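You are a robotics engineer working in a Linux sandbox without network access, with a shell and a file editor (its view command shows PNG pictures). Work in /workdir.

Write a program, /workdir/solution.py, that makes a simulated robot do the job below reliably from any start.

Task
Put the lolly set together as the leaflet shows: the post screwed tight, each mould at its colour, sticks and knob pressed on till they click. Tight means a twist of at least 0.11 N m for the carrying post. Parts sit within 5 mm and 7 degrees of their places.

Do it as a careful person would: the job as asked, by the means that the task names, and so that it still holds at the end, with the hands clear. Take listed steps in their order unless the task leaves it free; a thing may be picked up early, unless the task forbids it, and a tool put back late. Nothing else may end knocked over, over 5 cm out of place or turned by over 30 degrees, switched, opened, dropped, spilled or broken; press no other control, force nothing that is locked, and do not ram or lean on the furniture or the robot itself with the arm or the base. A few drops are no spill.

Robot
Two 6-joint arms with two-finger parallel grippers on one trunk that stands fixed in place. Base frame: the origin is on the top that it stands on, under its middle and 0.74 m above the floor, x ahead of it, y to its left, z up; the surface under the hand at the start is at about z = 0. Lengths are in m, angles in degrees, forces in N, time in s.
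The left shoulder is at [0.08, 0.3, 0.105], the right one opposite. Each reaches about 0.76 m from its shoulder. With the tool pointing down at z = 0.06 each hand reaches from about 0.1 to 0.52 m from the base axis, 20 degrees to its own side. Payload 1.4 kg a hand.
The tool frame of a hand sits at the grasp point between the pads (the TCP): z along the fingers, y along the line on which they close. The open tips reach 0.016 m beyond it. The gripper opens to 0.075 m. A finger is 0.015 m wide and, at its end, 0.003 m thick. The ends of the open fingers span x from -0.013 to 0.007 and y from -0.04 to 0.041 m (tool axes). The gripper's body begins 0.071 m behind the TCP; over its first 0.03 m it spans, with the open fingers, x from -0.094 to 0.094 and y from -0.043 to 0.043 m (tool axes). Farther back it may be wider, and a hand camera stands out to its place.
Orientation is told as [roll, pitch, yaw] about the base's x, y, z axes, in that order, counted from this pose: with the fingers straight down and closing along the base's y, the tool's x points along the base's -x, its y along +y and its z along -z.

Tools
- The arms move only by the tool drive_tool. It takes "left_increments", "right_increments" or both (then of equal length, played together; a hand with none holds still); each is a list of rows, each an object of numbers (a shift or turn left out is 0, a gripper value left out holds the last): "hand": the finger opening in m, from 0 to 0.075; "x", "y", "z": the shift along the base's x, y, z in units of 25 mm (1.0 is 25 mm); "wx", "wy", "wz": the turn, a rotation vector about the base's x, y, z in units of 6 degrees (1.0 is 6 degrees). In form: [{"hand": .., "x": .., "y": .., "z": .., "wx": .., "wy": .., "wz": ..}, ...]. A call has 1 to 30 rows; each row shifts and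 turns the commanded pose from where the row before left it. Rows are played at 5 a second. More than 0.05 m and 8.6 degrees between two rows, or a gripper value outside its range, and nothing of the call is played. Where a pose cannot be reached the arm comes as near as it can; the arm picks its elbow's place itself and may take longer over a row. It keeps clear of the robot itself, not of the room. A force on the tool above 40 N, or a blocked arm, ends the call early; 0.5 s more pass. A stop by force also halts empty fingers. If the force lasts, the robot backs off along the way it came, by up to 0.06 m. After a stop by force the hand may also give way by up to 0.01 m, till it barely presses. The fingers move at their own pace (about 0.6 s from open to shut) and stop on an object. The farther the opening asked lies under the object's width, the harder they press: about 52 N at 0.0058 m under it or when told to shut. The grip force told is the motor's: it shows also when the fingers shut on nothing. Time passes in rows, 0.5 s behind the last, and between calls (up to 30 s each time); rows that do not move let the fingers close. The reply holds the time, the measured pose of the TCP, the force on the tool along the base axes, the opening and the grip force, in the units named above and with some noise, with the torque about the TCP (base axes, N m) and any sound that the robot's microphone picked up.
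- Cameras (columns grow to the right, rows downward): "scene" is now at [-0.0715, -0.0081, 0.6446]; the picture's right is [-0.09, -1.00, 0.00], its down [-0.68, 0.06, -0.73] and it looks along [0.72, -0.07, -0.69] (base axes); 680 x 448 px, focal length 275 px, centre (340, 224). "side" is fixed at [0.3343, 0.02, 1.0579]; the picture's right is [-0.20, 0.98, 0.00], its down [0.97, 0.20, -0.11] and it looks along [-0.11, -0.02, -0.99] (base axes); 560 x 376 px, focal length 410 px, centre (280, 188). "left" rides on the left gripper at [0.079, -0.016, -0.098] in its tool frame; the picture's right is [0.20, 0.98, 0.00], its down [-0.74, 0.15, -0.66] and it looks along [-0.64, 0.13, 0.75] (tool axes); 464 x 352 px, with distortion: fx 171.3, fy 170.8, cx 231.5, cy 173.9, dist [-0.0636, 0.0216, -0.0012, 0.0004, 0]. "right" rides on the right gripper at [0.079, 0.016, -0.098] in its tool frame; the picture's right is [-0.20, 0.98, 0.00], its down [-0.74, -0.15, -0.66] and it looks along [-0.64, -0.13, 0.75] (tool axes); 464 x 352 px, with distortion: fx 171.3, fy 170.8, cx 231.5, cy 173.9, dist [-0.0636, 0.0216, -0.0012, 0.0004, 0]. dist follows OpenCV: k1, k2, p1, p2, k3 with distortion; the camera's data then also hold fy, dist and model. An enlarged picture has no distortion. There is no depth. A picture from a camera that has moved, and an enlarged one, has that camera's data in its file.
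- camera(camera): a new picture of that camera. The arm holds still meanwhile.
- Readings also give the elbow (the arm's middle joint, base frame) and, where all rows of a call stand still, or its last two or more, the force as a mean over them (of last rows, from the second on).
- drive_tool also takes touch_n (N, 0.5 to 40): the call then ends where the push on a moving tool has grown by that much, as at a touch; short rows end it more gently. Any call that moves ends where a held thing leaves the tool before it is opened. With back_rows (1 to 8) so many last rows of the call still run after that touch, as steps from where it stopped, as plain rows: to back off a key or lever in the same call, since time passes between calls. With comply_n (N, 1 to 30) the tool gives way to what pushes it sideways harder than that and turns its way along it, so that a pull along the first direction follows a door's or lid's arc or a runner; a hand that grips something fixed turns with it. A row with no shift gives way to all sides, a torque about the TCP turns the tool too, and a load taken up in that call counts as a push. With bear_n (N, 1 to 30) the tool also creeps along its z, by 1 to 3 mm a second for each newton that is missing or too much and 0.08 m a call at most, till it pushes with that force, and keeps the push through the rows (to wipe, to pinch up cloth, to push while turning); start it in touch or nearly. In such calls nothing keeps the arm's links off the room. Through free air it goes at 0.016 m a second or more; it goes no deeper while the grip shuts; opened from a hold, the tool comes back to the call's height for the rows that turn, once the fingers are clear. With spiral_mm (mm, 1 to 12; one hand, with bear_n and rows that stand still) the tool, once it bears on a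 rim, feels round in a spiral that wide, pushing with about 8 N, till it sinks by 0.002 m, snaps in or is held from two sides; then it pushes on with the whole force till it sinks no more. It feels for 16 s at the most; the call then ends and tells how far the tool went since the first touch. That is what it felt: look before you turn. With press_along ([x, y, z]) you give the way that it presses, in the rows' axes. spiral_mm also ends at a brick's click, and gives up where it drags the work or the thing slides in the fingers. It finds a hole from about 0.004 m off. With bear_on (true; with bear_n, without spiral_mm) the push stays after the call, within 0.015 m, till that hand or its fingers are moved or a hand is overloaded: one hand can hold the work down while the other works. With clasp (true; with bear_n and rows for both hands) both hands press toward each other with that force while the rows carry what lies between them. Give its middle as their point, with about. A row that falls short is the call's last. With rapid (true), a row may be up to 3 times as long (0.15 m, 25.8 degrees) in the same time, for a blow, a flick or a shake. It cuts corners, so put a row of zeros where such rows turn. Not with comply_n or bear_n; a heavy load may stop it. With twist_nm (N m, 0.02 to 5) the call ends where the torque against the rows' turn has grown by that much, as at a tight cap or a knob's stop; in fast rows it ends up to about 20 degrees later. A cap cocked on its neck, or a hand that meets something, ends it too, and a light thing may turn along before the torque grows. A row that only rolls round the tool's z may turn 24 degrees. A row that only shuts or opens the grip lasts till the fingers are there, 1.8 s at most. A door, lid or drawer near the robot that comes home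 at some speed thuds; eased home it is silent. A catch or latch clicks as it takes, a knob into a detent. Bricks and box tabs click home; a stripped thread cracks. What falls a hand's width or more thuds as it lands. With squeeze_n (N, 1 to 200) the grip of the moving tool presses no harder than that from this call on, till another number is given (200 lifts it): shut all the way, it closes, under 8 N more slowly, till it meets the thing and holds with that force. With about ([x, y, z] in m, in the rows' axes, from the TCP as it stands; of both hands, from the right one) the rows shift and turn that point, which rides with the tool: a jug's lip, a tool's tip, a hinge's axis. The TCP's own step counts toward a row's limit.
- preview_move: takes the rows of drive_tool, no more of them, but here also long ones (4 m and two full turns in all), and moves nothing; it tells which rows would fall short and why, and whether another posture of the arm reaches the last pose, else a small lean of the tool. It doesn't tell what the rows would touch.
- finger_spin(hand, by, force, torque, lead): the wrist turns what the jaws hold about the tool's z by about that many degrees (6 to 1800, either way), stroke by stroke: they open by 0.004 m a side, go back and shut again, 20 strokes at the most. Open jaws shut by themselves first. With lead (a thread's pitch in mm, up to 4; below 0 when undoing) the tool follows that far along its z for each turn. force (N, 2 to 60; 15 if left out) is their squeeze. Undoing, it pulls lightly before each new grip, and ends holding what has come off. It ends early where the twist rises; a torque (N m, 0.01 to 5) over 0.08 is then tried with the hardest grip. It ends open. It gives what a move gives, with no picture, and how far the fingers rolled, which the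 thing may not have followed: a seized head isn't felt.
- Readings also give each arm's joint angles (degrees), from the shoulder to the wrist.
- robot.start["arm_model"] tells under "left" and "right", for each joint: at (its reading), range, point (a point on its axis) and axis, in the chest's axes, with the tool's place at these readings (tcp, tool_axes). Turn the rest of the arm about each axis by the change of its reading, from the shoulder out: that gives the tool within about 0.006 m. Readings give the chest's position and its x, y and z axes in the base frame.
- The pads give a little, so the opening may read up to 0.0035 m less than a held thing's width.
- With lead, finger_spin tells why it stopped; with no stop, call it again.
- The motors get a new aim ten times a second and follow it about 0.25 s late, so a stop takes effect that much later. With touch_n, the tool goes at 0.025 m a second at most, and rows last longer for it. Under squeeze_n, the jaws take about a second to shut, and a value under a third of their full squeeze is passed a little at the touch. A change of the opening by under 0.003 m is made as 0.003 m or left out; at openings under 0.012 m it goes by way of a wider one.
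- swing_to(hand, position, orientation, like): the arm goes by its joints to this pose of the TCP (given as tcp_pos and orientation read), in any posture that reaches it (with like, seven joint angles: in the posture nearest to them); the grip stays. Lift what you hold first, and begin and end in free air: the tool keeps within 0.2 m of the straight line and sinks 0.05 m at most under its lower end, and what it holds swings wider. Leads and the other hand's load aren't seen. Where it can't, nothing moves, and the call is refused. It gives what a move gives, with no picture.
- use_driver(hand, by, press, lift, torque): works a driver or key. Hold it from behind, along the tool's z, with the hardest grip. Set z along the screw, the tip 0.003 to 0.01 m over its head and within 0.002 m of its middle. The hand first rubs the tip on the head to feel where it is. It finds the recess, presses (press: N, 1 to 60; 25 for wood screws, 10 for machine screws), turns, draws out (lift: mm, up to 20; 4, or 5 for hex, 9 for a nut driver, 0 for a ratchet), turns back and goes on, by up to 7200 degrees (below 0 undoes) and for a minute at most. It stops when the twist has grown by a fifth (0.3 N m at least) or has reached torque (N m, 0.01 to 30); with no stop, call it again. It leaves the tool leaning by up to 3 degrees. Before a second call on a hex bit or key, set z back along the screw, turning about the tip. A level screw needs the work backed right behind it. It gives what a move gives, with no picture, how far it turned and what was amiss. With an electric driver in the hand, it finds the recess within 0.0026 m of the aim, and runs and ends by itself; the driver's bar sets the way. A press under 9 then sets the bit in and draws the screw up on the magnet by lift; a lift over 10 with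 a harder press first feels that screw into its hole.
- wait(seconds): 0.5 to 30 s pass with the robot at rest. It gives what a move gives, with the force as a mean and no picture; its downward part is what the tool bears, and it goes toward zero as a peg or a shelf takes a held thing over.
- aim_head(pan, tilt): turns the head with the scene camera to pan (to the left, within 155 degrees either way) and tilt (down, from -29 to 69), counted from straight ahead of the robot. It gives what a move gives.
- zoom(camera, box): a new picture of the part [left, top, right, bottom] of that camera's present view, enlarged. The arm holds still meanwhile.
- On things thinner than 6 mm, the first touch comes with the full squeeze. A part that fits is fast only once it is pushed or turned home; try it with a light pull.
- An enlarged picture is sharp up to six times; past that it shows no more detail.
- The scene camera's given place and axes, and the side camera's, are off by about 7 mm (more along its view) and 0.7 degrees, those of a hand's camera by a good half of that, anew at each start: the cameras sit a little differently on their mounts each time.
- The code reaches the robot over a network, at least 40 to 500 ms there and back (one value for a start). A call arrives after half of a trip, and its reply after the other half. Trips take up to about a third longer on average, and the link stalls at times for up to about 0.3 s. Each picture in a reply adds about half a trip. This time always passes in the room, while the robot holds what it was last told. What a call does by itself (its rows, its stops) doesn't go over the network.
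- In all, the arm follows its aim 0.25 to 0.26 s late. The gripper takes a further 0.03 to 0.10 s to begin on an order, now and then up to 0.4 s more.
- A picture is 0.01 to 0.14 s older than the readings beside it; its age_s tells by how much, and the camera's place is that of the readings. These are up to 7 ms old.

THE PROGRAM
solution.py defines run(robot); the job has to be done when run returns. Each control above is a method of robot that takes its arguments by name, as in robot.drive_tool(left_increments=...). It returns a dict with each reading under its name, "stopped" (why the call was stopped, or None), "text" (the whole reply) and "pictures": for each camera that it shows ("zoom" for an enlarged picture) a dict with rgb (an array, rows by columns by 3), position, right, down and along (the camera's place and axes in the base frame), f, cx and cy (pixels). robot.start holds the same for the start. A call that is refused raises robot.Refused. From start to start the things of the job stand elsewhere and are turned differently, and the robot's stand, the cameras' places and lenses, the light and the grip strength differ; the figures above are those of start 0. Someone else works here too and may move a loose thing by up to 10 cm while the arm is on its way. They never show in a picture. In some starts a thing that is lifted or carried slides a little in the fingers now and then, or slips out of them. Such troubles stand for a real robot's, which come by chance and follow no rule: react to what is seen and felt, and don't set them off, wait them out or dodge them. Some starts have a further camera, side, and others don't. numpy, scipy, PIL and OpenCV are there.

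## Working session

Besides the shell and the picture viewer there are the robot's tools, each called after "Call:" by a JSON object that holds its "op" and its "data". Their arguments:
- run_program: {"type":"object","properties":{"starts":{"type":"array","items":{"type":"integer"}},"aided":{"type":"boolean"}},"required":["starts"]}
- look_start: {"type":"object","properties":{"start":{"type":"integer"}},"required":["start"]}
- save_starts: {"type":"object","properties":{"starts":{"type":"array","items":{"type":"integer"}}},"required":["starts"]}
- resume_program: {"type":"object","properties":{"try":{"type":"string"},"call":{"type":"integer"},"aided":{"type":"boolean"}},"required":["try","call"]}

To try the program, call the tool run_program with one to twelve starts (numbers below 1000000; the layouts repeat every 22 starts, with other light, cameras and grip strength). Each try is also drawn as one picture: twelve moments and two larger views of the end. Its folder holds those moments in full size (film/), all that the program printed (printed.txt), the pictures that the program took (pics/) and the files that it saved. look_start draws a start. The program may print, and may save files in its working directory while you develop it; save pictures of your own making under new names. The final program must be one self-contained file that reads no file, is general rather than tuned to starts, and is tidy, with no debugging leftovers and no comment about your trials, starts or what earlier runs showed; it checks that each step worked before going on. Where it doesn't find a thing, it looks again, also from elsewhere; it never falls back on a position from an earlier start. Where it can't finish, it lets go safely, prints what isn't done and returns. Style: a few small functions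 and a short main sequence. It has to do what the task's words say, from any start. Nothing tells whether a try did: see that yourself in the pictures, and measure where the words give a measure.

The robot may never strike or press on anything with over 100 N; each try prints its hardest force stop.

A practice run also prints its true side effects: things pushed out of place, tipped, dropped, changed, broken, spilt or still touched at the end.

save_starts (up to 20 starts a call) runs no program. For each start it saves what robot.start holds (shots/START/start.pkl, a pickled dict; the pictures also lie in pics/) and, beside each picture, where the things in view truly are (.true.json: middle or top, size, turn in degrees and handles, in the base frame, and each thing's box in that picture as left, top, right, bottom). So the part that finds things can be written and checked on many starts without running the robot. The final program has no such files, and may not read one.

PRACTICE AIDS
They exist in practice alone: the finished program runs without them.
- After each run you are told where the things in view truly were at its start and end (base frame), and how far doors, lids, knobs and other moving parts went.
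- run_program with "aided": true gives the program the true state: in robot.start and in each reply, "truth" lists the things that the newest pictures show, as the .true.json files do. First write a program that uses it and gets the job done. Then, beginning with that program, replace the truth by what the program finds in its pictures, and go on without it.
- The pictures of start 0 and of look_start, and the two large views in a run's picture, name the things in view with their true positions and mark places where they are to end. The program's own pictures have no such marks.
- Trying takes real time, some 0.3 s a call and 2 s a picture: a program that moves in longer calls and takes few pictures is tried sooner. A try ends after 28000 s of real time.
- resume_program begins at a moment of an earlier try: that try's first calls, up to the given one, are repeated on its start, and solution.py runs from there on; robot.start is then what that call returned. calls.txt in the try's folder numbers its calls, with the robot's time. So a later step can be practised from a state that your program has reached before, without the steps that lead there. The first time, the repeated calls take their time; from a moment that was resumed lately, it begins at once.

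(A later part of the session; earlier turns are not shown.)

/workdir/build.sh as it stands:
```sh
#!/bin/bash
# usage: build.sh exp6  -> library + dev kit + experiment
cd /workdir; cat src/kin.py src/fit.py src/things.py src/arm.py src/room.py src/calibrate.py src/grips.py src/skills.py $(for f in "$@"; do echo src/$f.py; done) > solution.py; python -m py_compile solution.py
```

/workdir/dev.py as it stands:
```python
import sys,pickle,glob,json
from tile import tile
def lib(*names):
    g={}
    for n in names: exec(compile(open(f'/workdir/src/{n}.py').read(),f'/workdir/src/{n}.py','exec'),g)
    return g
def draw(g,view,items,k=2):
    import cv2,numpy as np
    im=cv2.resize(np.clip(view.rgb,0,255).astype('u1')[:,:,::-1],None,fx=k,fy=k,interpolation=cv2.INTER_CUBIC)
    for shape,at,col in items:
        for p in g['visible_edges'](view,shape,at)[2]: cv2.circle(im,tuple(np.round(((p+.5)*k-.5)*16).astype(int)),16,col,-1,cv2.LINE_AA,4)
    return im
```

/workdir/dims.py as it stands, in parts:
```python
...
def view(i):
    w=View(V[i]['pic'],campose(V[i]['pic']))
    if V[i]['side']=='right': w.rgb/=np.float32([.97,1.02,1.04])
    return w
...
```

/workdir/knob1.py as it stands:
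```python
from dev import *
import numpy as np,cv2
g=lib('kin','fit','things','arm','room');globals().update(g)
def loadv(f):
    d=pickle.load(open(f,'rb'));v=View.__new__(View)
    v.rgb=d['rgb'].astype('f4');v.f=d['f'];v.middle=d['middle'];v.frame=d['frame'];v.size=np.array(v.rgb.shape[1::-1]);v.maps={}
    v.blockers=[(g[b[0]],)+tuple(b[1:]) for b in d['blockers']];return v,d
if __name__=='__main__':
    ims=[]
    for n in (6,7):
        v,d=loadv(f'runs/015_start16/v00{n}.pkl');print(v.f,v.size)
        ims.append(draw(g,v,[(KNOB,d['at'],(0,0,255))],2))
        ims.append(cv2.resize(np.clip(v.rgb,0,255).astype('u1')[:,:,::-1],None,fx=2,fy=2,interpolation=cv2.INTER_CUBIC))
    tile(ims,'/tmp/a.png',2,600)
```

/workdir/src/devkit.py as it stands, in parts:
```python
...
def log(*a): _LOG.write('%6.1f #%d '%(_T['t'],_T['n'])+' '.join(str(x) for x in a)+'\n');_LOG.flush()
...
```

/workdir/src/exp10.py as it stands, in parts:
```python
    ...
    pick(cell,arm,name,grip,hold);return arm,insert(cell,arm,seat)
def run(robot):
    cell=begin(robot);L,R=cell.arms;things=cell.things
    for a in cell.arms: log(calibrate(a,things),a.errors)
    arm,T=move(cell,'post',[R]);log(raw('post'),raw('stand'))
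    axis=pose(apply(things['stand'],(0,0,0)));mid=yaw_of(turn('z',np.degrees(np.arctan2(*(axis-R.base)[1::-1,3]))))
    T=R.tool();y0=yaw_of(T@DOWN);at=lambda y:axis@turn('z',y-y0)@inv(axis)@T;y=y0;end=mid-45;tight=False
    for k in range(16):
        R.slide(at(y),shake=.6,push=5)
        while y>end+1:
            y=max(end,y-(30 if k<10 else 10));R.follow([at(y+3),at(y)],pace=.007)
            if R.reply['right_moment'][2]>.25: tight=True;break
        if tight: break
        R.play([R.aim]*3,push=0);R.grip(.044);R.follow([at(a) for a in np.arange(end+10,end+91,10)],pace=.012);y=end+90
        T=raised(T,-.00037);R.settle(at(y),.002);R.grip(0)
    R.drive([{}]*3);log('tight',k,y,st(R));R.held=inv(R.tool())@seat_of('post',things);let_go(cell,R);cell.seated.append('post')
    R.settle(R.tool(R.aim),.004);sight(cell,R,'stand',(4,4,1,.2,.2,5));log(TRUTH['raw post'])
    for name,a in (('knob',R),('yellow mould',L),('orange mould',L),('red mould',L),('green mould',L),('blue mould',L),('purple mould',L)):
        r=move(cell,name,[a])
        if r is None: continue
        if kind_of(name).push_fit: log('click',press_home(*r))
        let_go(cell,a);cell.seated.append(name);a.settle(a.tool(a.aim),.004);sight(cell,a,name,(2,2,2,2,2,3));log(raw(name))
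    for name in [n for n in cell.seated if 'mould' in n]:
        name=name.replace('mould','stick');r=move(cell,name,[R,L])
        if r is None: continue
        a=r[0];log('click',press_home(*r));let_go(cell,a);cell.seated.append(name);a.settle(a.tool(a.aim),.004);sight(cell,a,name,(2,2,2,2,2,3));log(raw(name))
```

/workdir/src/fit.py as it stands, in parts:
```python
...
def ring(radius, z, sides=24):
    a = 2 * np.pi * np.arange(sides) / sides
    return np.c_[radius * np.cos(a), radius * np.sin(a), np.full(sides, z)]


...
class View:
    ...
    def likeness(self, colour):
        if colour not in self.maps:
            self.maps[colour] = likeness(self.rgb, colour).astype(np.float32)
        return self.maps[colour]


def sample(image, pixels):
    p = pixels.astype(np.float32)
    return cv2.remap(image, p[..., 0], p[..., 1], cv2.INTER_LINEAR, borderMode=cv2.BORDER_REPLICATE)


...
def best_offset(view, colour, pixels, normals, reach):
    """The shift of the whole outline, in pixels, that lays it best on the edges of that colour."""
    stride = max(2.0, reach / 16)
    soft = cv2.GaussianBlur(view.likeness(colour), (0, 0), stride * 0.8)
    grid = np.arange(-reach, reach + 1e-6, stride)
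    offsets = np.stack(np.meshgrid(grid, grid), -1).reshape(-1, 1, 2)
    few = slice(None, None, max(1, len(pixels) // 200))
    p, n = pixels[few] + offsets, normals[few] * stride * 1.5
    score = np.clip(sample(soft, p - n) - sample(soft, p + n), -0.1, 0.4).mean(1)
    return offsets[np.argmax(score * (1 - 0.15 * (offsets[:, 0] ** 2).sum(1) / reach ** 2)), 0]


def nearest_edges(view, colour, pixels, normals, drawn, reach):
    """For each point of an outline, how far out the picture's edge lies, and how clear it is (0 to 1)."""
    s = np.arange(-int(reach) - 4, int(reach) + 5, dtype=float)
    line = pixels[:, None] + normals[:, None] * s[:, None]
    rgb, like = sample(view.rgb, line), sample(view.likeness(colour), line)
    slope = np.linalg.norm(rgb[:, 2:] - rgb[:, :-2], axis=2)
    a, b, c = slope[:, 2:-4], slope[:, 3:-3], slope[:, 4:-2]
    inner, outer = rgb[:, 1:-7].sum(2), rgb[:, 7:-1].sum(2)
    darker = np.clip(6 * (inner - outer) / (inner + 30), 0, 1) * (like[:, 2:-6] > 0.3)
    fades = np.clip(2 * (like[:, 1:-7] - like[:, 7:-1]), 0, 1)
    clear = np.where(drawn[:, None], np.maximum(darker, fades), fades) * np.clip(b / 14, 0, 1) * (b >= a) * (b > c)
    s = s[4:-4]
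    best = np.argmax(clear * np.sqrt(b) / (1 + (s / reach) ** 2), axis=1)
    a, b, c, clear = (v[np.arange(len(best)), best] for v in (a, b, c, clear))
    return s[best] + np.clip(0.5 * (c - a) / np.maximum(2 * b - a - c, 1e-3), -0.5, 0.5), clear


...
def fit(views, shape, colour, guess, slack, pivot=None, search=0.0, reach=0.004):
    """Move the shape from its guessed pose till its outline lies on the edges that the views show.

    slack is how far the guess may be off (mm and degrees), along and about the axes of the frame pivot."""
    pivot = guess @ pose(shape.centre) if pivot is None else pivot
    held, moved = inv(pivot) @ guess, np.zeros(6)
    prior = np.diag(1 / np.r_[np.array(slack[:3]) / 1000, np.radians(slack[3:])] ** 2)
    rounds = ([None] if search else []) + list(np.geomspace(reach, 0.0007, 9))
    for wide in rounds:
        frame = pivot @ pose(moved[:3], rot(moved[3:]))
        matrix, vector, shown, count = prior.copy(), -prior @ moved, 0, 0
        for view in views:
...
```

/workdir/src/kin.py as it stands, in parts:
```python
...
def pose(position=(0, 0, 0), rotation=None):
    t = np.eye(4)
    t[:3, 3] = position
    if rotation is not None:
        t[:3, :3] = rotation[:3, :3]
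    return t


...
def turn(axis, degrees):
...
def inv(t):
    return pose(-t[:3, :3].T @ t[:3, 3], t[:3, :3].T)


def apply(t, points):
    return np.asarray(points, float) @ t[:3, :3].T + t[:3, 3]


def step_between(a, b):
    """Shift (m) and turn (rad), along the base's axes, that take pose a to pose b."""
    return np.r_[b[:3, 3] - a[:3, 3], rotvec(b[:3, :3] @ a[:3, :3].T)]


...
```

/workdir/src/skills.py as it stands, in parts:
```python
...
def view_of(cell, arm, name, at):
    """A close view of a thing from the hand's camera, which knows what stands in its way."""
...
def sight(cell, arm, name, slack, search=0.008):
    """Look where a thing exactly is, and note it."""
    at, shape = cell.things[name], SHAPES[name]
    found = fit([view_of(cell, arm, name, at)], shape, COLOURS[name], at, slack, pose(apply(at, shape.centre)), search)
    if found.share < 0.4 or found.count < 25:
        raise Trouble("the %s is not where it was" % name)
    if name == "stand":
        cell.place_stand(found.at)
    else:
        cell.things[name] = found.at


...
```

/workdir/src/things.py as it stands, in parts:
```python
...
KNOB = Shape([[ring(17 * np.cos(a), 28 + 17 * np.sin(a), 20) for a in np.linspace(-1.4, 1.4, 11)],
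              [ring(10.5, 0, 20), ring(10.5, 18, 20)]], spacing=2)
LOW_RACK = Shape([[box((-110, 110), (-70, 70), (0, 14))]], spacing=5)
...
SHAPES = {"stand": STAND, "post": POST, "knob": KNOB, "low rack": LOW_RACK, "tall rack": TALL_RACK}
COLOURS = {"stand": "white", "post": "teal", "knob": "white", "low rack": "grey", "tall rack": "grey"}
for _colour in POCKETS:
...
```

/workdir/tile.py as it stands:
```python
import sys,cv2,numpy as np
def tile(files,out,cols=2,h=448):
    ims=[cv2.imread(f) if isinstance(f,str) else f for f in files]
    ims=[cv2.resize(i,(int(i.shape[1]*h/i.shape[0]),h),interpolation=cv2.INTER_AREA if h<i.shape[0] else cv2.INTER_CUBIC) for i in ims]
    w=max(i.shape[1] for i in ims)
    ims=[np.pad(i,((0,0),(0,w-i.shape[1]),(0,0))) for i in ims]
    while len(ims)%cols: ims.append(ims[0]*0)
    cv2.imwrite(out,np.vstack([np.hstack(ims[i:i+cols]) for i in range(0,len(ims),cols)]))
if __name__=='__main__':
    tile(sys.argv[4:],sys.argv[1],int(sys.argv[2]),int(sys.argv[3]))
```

View /tmp/a.png

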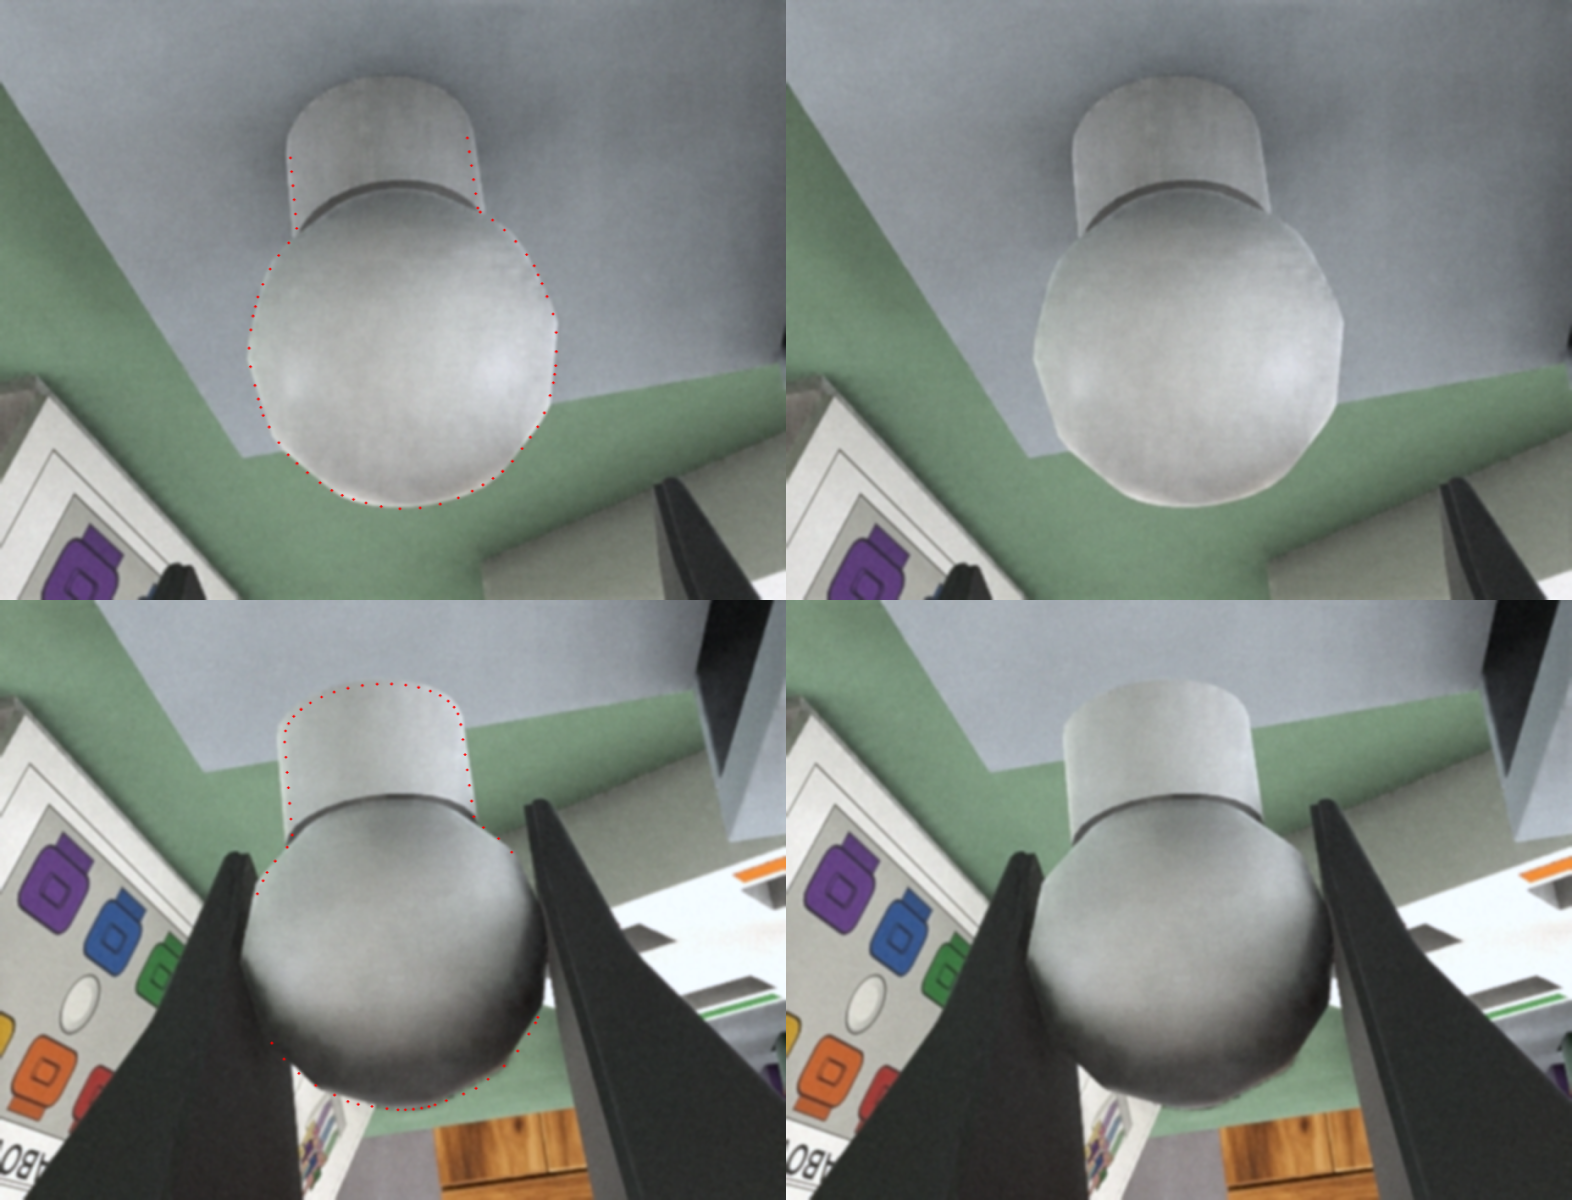

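```bash
cd /workdir && python - <<'E'
import re
s=open('src/fit.py').read()
s=s.replace('''    stride = max(2.0, reach / 16)
    soft = cv2.GaussianBlur(view.likeness(colour), (0, 0), stride * 0.8)
''','''    stride = max(2.0, reach / 16)
    soft = cv2.GaussianBlur(view.likeness(colour) if colour else view.rgb, (0, 0), stride * 0.8)
''')
s=s.replace('''    score = np.clip(sample(soft, p - n) - sample(soft, p + n), -0.1, 0.4).mean(1)
''','''    fall = sample(soft, p - n) - sample(soft, p + n)
    score = np.clip(fall if colour else np.linalg.norm(fall, axis=2) / 100, -0.1, 0.4).mean(1)
''')
s=s.replace('''    rgb, like = sample(view.rgb, line), sample(view.likeness(colour), line)
    slope = np.linalg.norm(rgb[:, 2:] - rgb[:, :-2], axis=2)
    a, b, c = slope[:, 2:-4], slope[:, 3:-3], slope[:, 4:-2]
    inner, outer = rgb[:, 1:-7].sum(2), rgb[:, 7:-1].sum(2)
    darker = np.clip(6 * (inner - outer) / (inner + 30), 0, 1) * (like[:, 2:-6] > 0.3)
    fades = np.clip(2 * (like[:, 1:-7] - like[:, 7:-1]), 0, 1)
    clear = np.where(drawn[:, None], np.maximum(darker, fades), fades) * np.clip(b / 14, 0, 1) * (b >= a) * (b > c)
''','''    rgb = sample(view.rgb, line)
    slope = np.linalg.norm(rgb[:, 2:] - rgb[:, :-2], axis=2)
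    a, b, c = slope[:, 2:-4], slope[:, 3:-3], slope[:, 4:-2]
    clear = np.clip(b / 14, 0, 1) * (b >= a) * (b > c)
    if colour:
        like, inner, outer = sample(view.likeness(colour), line), rgb[:, 1:-7].sum(2), rgb[:, 7:-1].sum(2)
        darker = np.clip(6 * (inner - outer) / (inner + 30), 0, 1) * (like[:, 2:-6] > 0.3)
        clear *= np.maximum(darker * drawn[:, None], np.clip(2 * (like[:, 1:-7] - like[:, 7:-1]), 0, 1))
    else:
        clear *= b > 7
''')
s=s.replace('''    slack is how far the guess may be off (mm and degrees), along and about the axes of the frame pivot."""''','''    Without a colour any edge counts. slack is how far the guess may be off (mm and degrees), along and about the
    axes of the frame pivot."""''')
open('src/fit.py','w').write(s)
s=open('src/things.py').read()
s=s.replace("[ring(10.5, 0, 20), ring(10.5, 18, 20)]], spacing=2)","[ring(11.2, 0, 20), ring(11.2, 13.5, 20)]], spacing=1.5)")
s=s.replace('''COLOURS = {"stand": "white", "post": "teal", "knob": "white", "low rack": "grey", "tall rack": "grey"}''','''COLOURS = {"stand": "white", "post": "teal", "knob": None, "low rack": None, "tall rack": None}''')
open('src/things.py','w').write(s)
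E
cat > knob2.py <<'E'
from knob1 import *
ims=[]
for n in (6,7):
    v,d=loadv(f'runs/015_start16/v00{n}.pkl')
    f=fit([v],KNOB,None,d['guess'],d['slack'],d['pivot'],d['search']);print(f.share,f.count,f.spread,step_between(d['truth'],f.at)*1000)
    ims.append(draw(g,v,[(KNOB,f.at,(0,0,255))],2))
tile(ims,'/tmp/a.png',2,450)
E
python knob2.py; ./build.sh devkit expkit exp10
```

```text
1.0 90 [0.10821134 0.44618617 0.26156925 1.29357262 0.42698921 3.03218596] [-0.95565809  0.12316814  0.26660601  0.74298316 -0.82887219 22.02709497]
0.9529411764705882 81 [0.41053974 0.1180741  0.36835918 0.47603003 1.45308092 0.61997161] [ -1.01588576  -0.22820309  -0.6882837  -12.13571837  -1.4573091
  22.51041216]
```

Call:
{"op": "run_program", "data": {"starts": [16], "aided": true}}

```text
start 16: the program crashed; ended at 609 s after 250 calls; force stops 0; side effects: none; picture: runs/016_start16/film.png
truly, at the start (base frame, m): lolly stand middle [0.334, -0.007, 0.023], turned -148.0 degrees; red lolly mould middle [0.4, 0.245, 0.049], turned -90.0 degrees; orange lolly mould middle [0.32, 0.171, 0.049], turned -90.0 degrees; yellow lolly mould middle [0.4, 0.319, 0.049], turned -90.0 degrees; green lolly mould middle [0.32, 0.245, 0.049], turned -90.0 degrees; blue lolly mould middle [0.4, 0.171, 0.049], turned -90.0 degrees; purple lolly mould middle [0.32, 0.319, 0.049], turned -90.0 degrees; carrying post middle [0.436, -0.308, 0.072], turned -94.0 degrees; ball knob middle [0.442, -0.218, 0.056], turned -94.0 degrees; red lolly stick middle [0.271, -0.326, 0.056], turned -94.0 degrees; orange lolly stick middle [0.351, -0.331, 0.056], turned -94.0 degrees; yellow lolly stick middle [0.282, -0.178, 0.056], turned -94.0 degrees; green lolly stick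 middle [0.356, -0.258, 0.056], turned -94.0 degrees; blue lolly stick middle [0.277, -0.252, 0.056], turned -94.0 degrees; purple lolly stick middle [0.362, -0.184, 0.056], turned -94.0 degrees; tall drainer middle [0.361, -0.258, 0.032], turned -94.0 degrees
truly, at the end (base frame, m): lolly stand middle [0.331, -0.011, 0.023], turned -155.0 degrees; red lolly mould middle [0.4, 0.245, 0.049], turned -90.0 degrees; orange lolly mould middle [0.32, 0.171, 0.049], turned -90.0 degrees; yellow lolly mould middle [0.4, 0.319, 0.049], turned -90.0 degrees; green lolly mould middle [0.32, 0.245, 0.049], turned -90.0 degrees; blue lolly mould middle [0.4, 0.171, 0.049], turned -90.0 degrees; purple lolly mould middle [0.32, 0.319, 0.049], turned -90.0 degrees; carrying post middle [0.331, -0.011, 0.102], turned -63.0 degrees; ball knob middle [0.442, -0.219, 0.056], turned -94.0 degrees; red lolly stick middle [0.271, -0.326, 0.056], turned -94.0 degrees; orange lolly stick middle [0.351, -0.331, 0.056], turned -94.0 degrees; yellow lolly stick middle [0.282, -0.178, 0.056], turned -94.0 degrees; green lolly stick middle [0.356, -0.258, 0.056], turned -94.0 degrees; blue lolly stick middle [0.276, -0.252, 0.056], turned -94.0 degrees; purple lolly stick middle [0.361, -0.184, 0.056], turned -94.0 degrees; tall drainer middle [0.361, -0.258, 0.032], turned -94.0 degrees
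Traceback (most recent call last):
  File "solution.py", line 1092, in run
    R.settle(R.tool(R.aim),.004);sight(cell,R,'stand',(4,4,1,.2,.2,5));log(TRUTH['raw post'])
                                 ~~~~~^^^^^^^^^^^^^^^^^^^^^^^^^^^^^^^^
  File "solution.py", line 1052, in g
    try: return fn(*a,**k)
                ~~^^^^^^^^
  File "solution.py", line 916, in sight
    raise Trouble("the %s is not where it was" % name)
<run_path>.Trouble: the stand is not where it was
```

```bash
cd /workdir && tail -12 runs/016_start16/log.txt | cut -c1-200; ls runs/016_start16 | head -30; python tile.py /tmp/a.png 2 500 runs/016_start16/d004*.jpg runs/016_start16/d005*.jpg
```

```text
 572.4 #232   slid r z140 [1.3 -3.9 -0.3 | 0.0 0.2 -0.2] F[ 0.6 -3.2  3.4] M[0.11 0.   0.05] dq[ 0.61  1.81  0.74  2.59 -0.72  0.36] w23.5 push 5
 574.1 #233   slid r z140 [1.4 -4.3 -0.1 | 0.0 0.2 -0.2] F[-0.3 -2.6  3.2] M[0.11 0.02 0.06] dq[ 0.63  1.92  0.55  2.27 -1.06  0.38] w23.5 push 5
 582.9 #236   slid r z140 [-1.8 0.0 1.3 | -0.2 -0.3 -0.2] F[-2.9 -2.9 -3. ] M[ 0.05 -0.01 -0.01] dq[-0.33  0.47 -0.28  0.1  -0.49 -0.4 ] w44.4 push 0
 589.5 #239   slid r z140 [-1.5 -0.9 -0.8 | -0.6 0.4 -0.1] F[-0.8  0.7  6.2] M[-0.05  0.02 -0.03] dq[-0.14  1.29  1.37  1.47  1.3  -0.18] w23.2 push 5
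 591.1 #240   slid r z140 [-1.8 -0.1 -0.9 | -0.5 0.7 0.8] F[1.  1.2 7.9] M[-0.05 -0.08  0.05] dq[-0.03  0.8   2.09  1.16  1.73  0.71] w23.5 push 5
 592.7 #241   slid r z140 [-1.3 -0.2 -0.7 | -0.3 0.7 0.8] F[2.8 1.6 5.5] M[-0.09  0.04  0.09] dq[0.11 0.88 2.02 1.69 1.64 0.7 ] w23.5 push 5
 594.4 #242   slid r z140 [-0.6 -0.3 -1.0 | -0.3 0.8 1.1] F[2.4 0.6 6.4] M[-0.01 -0.03  0.17] dq[0.31 0.73 2.22 1.83 1.68 1.06] w23.5 push 5
 596.1 #243   slid r z140 [-0.4 -0.1 -1.0 | -0.5 0.6 1.1] F[ 1.  -2.1  5.4] M[0.1  0.18 0.24] dq[0.2  0.78 2.17 2.11 1.07 1.04] w23.5 push 5
 597.8 #244   slid r z140 [-0.8 0.3 -1.3 | -0.9 0.3 2.0] F[ 0.9 -1.4  4.7] M[-0.05  0.    0.29] dq[0.07 0.87 1.99 2.33 0.84 1.93] w23.5 push 5
 599.0 #245 tight 12 41.94419548706256 F[ 0.54 -0.95  4.06] M[ 0.02 -0.03  0.3 ] dq[0.04 0.8  2.11 2.18 0.76 1.82] w23.5
 605.8 #248   slid r z188 [-0.6 -0.5 1.0 | -0.1 -0.1 -0.0] F[-0.2 -0.8 -1.1] M[ 0.   -0.02  0.01] dq[-0.1   0.14  0.05 -0.19 -0.2   0.  ] w39.4 push 0
 608.6 #250 fit stand pic 5 share 0.32 n 89 moved [1.8 -1.5 0.0 | 0.0 0.0 1.4] vs truth [4.8 2.8 0.4 | 0.0 -0.0 8.3]
calls.txt
d001_post.jpg
d002_held_post.jpg
d003_held_post.jpg
d004_stand.jpg
d005_stand.jpg
film
film.png
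log.txt
pics
printed.txt
solution.py
v001.pkl
v002.pkl
v003.pkl
v004.pkl
v005.pkl
```

View /tmp/a.png

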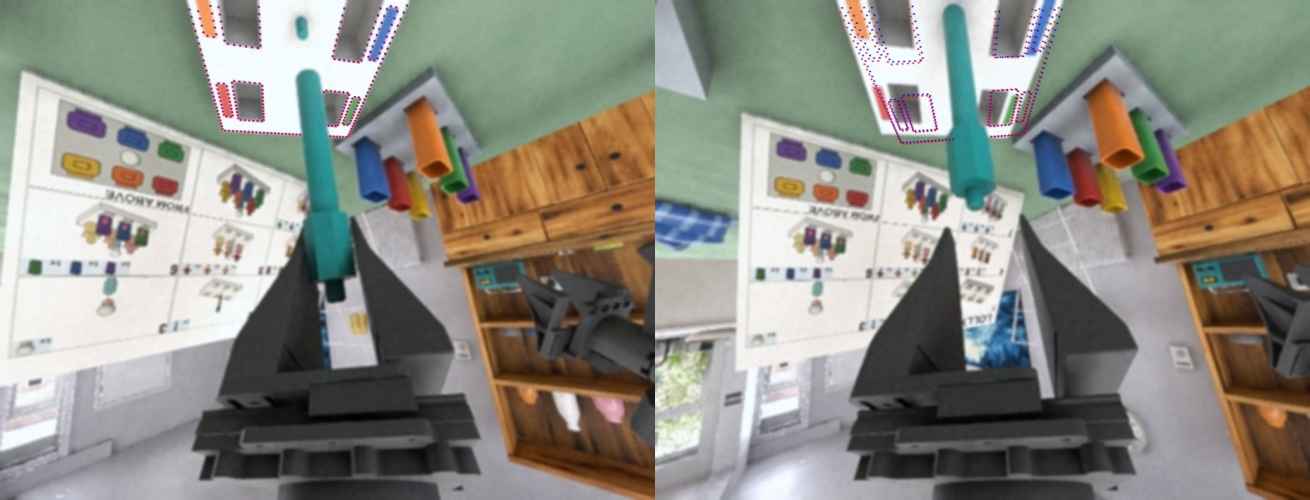

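```bash
cd /workdir && python - <<'E'
s=open('src/skills.py').read()
s=s.replace('''    at, shape = cell.things[name], SHAPES[name]
    found = fit([view_of(cell, arm, name, at)], shape, COLOURS[name], at, slack, pose(apply(at, shape.centre)), search)
    if found.share < 0.4 or found.count < 25:
''','''    at, shape = cell.things[name], SHAPES[name]
    view, pivot, found = view_of(cell, arm, name, at), pose(apply(at, shape.centre)), None
    for yaw in (0, -7, 7, -14, 14):
        other = fit([view], shape, COLOURS[name], pivot @ turn("z", yaw) @ inv(pivot) @ at, slack, pivot, search)
        found = other if found is None or other.share > found.share + 0.1 else found
        if found.share > 0.75:
            break
    if found.share < 0.4 or found.count < 25:
''')
open('src/skills.py','w').write(s)
s=open('src/exp10.py').read()
s=s.replace("def run(robot):\n","def run(robot):\n    try: job(robot)\n    except Trouble as e: log('TROUBLE',e)\ndef job(robot):\n")
s=s.replace("(('knob',R),('yellow mould',L),('orange mould',L),('red mould',L),('green mould',L),('blue mould',L),('purple mould',L))","(('knob',R),('yellow mould',L),('orange mould',L),('red mould',L),('green mould',L),('blue mould',L),('purple mould',L))")
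open('src/exp10.py','w').write(s)
E
./build.sh devkit expkit exp10
```

```text
(no output)
```

Call:
{"op": "run_program", "data": {"starts": [16], "aided": true}}

```text
start 16: the program ran to its end; ended at 990 s after 412 calls; force stops 0; side effects: ls stick green is still touched; picture: runs/017_start16/film.png
truly, at the start (base frame, m): lolly stand middle [0.334, -0.007, 0.023], turned -148.0 degrees; red lolly mould middle [0.4, 0.245, 0.049], turned -90.0 degrees; orange lolly mould middle [0.32, 0.171, 0.049], turned -90.0 degrees; yellow lolly mould middle [0.4, 0.319, 0.049], turned -90.0 degrees; green lolly mould middle [0.32, 0.245, 0.049], turned -90.0 degrees; blue lolly mould middle [0.4, 0.171, 0.049], turned -90.0 degrees; purple lolly mould middle [0.32, 0.319, 0.049], turned -90.0 degrees; carrying post middle [0.436, -0.308, 0.072], turned -94.0 degrees; ball knob middle [0.442, -0.218, 0.056], turned -94.0 degrees; red lolly stick middle [0.271, -0.326, 0.056], turned -94.0 degrees; orange lolly stick middle [0.351, -0.331, 0.056], turned -94.0 degrees; yellow lolly stick middle [0.282, -0.178, 0.056], turned -94.0 degrees; green lolly stick middle [0.356, -0.258, 0.056], turned -94.0 degrees; blue lolly stick middle [0.277, -0.252, 0.056], turned -94.0 degrees; purple lolly stick middle [0.362, -0.184, 0.056], turned -94.0 degrees; tall drainer middle [0.361, -0.258, 0.032], turned -94.0 degrees
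truly, at the end (base frame, m): lolly stand middle [0.333, -0.006, 0.023], turned -154.0 degrees; red lolly mould middle [0.399, 0.245, 0.049], turned -90.0 degrees; orange lolly mould middle [0.319, 0.171, 0.049], turned -90.0 degrees; yellow lolly mould middle [0.4, 0.319, 0.049], turned -90.0 degrees; green lolly mould middle [0.381, 0.061, 0.05], turned -154.0 degrees; blue lolly mould middle [0.316, 0.03, 0.05], turned -154.0 degrees; purple lolly mould middle [0.251, -0.002, 0.05], turned -154.0 degrees; carrying post middle [0.333, -0.006, 0.102], turned -63.0 degrees; ball knob middle [0.333, -0.006, 0.182], turned -134.0 degrees; red lolly stick middle [0.271, -0.326, 0.056], turned -94.0 degrees; orange lolly stick middle [0.351, -0.331, 0.056], turned -94.0 degrees; yellow lolly stick middle [0.281, -0.178, 0.056], turned -94.0 degrees; green lolly stick middle [0.382, 0.062, 0.164], turned 26.0 degrees; blue lolly stick middle [0.276, -0.252, 0.056], turned -94.0 degrees; purple lolly stick middle [0.361, -0.184, 0.056], turned -94.0 degrees; low drainer middle [0.359, 0.245, 0.007], turned -90.0 degrees
```

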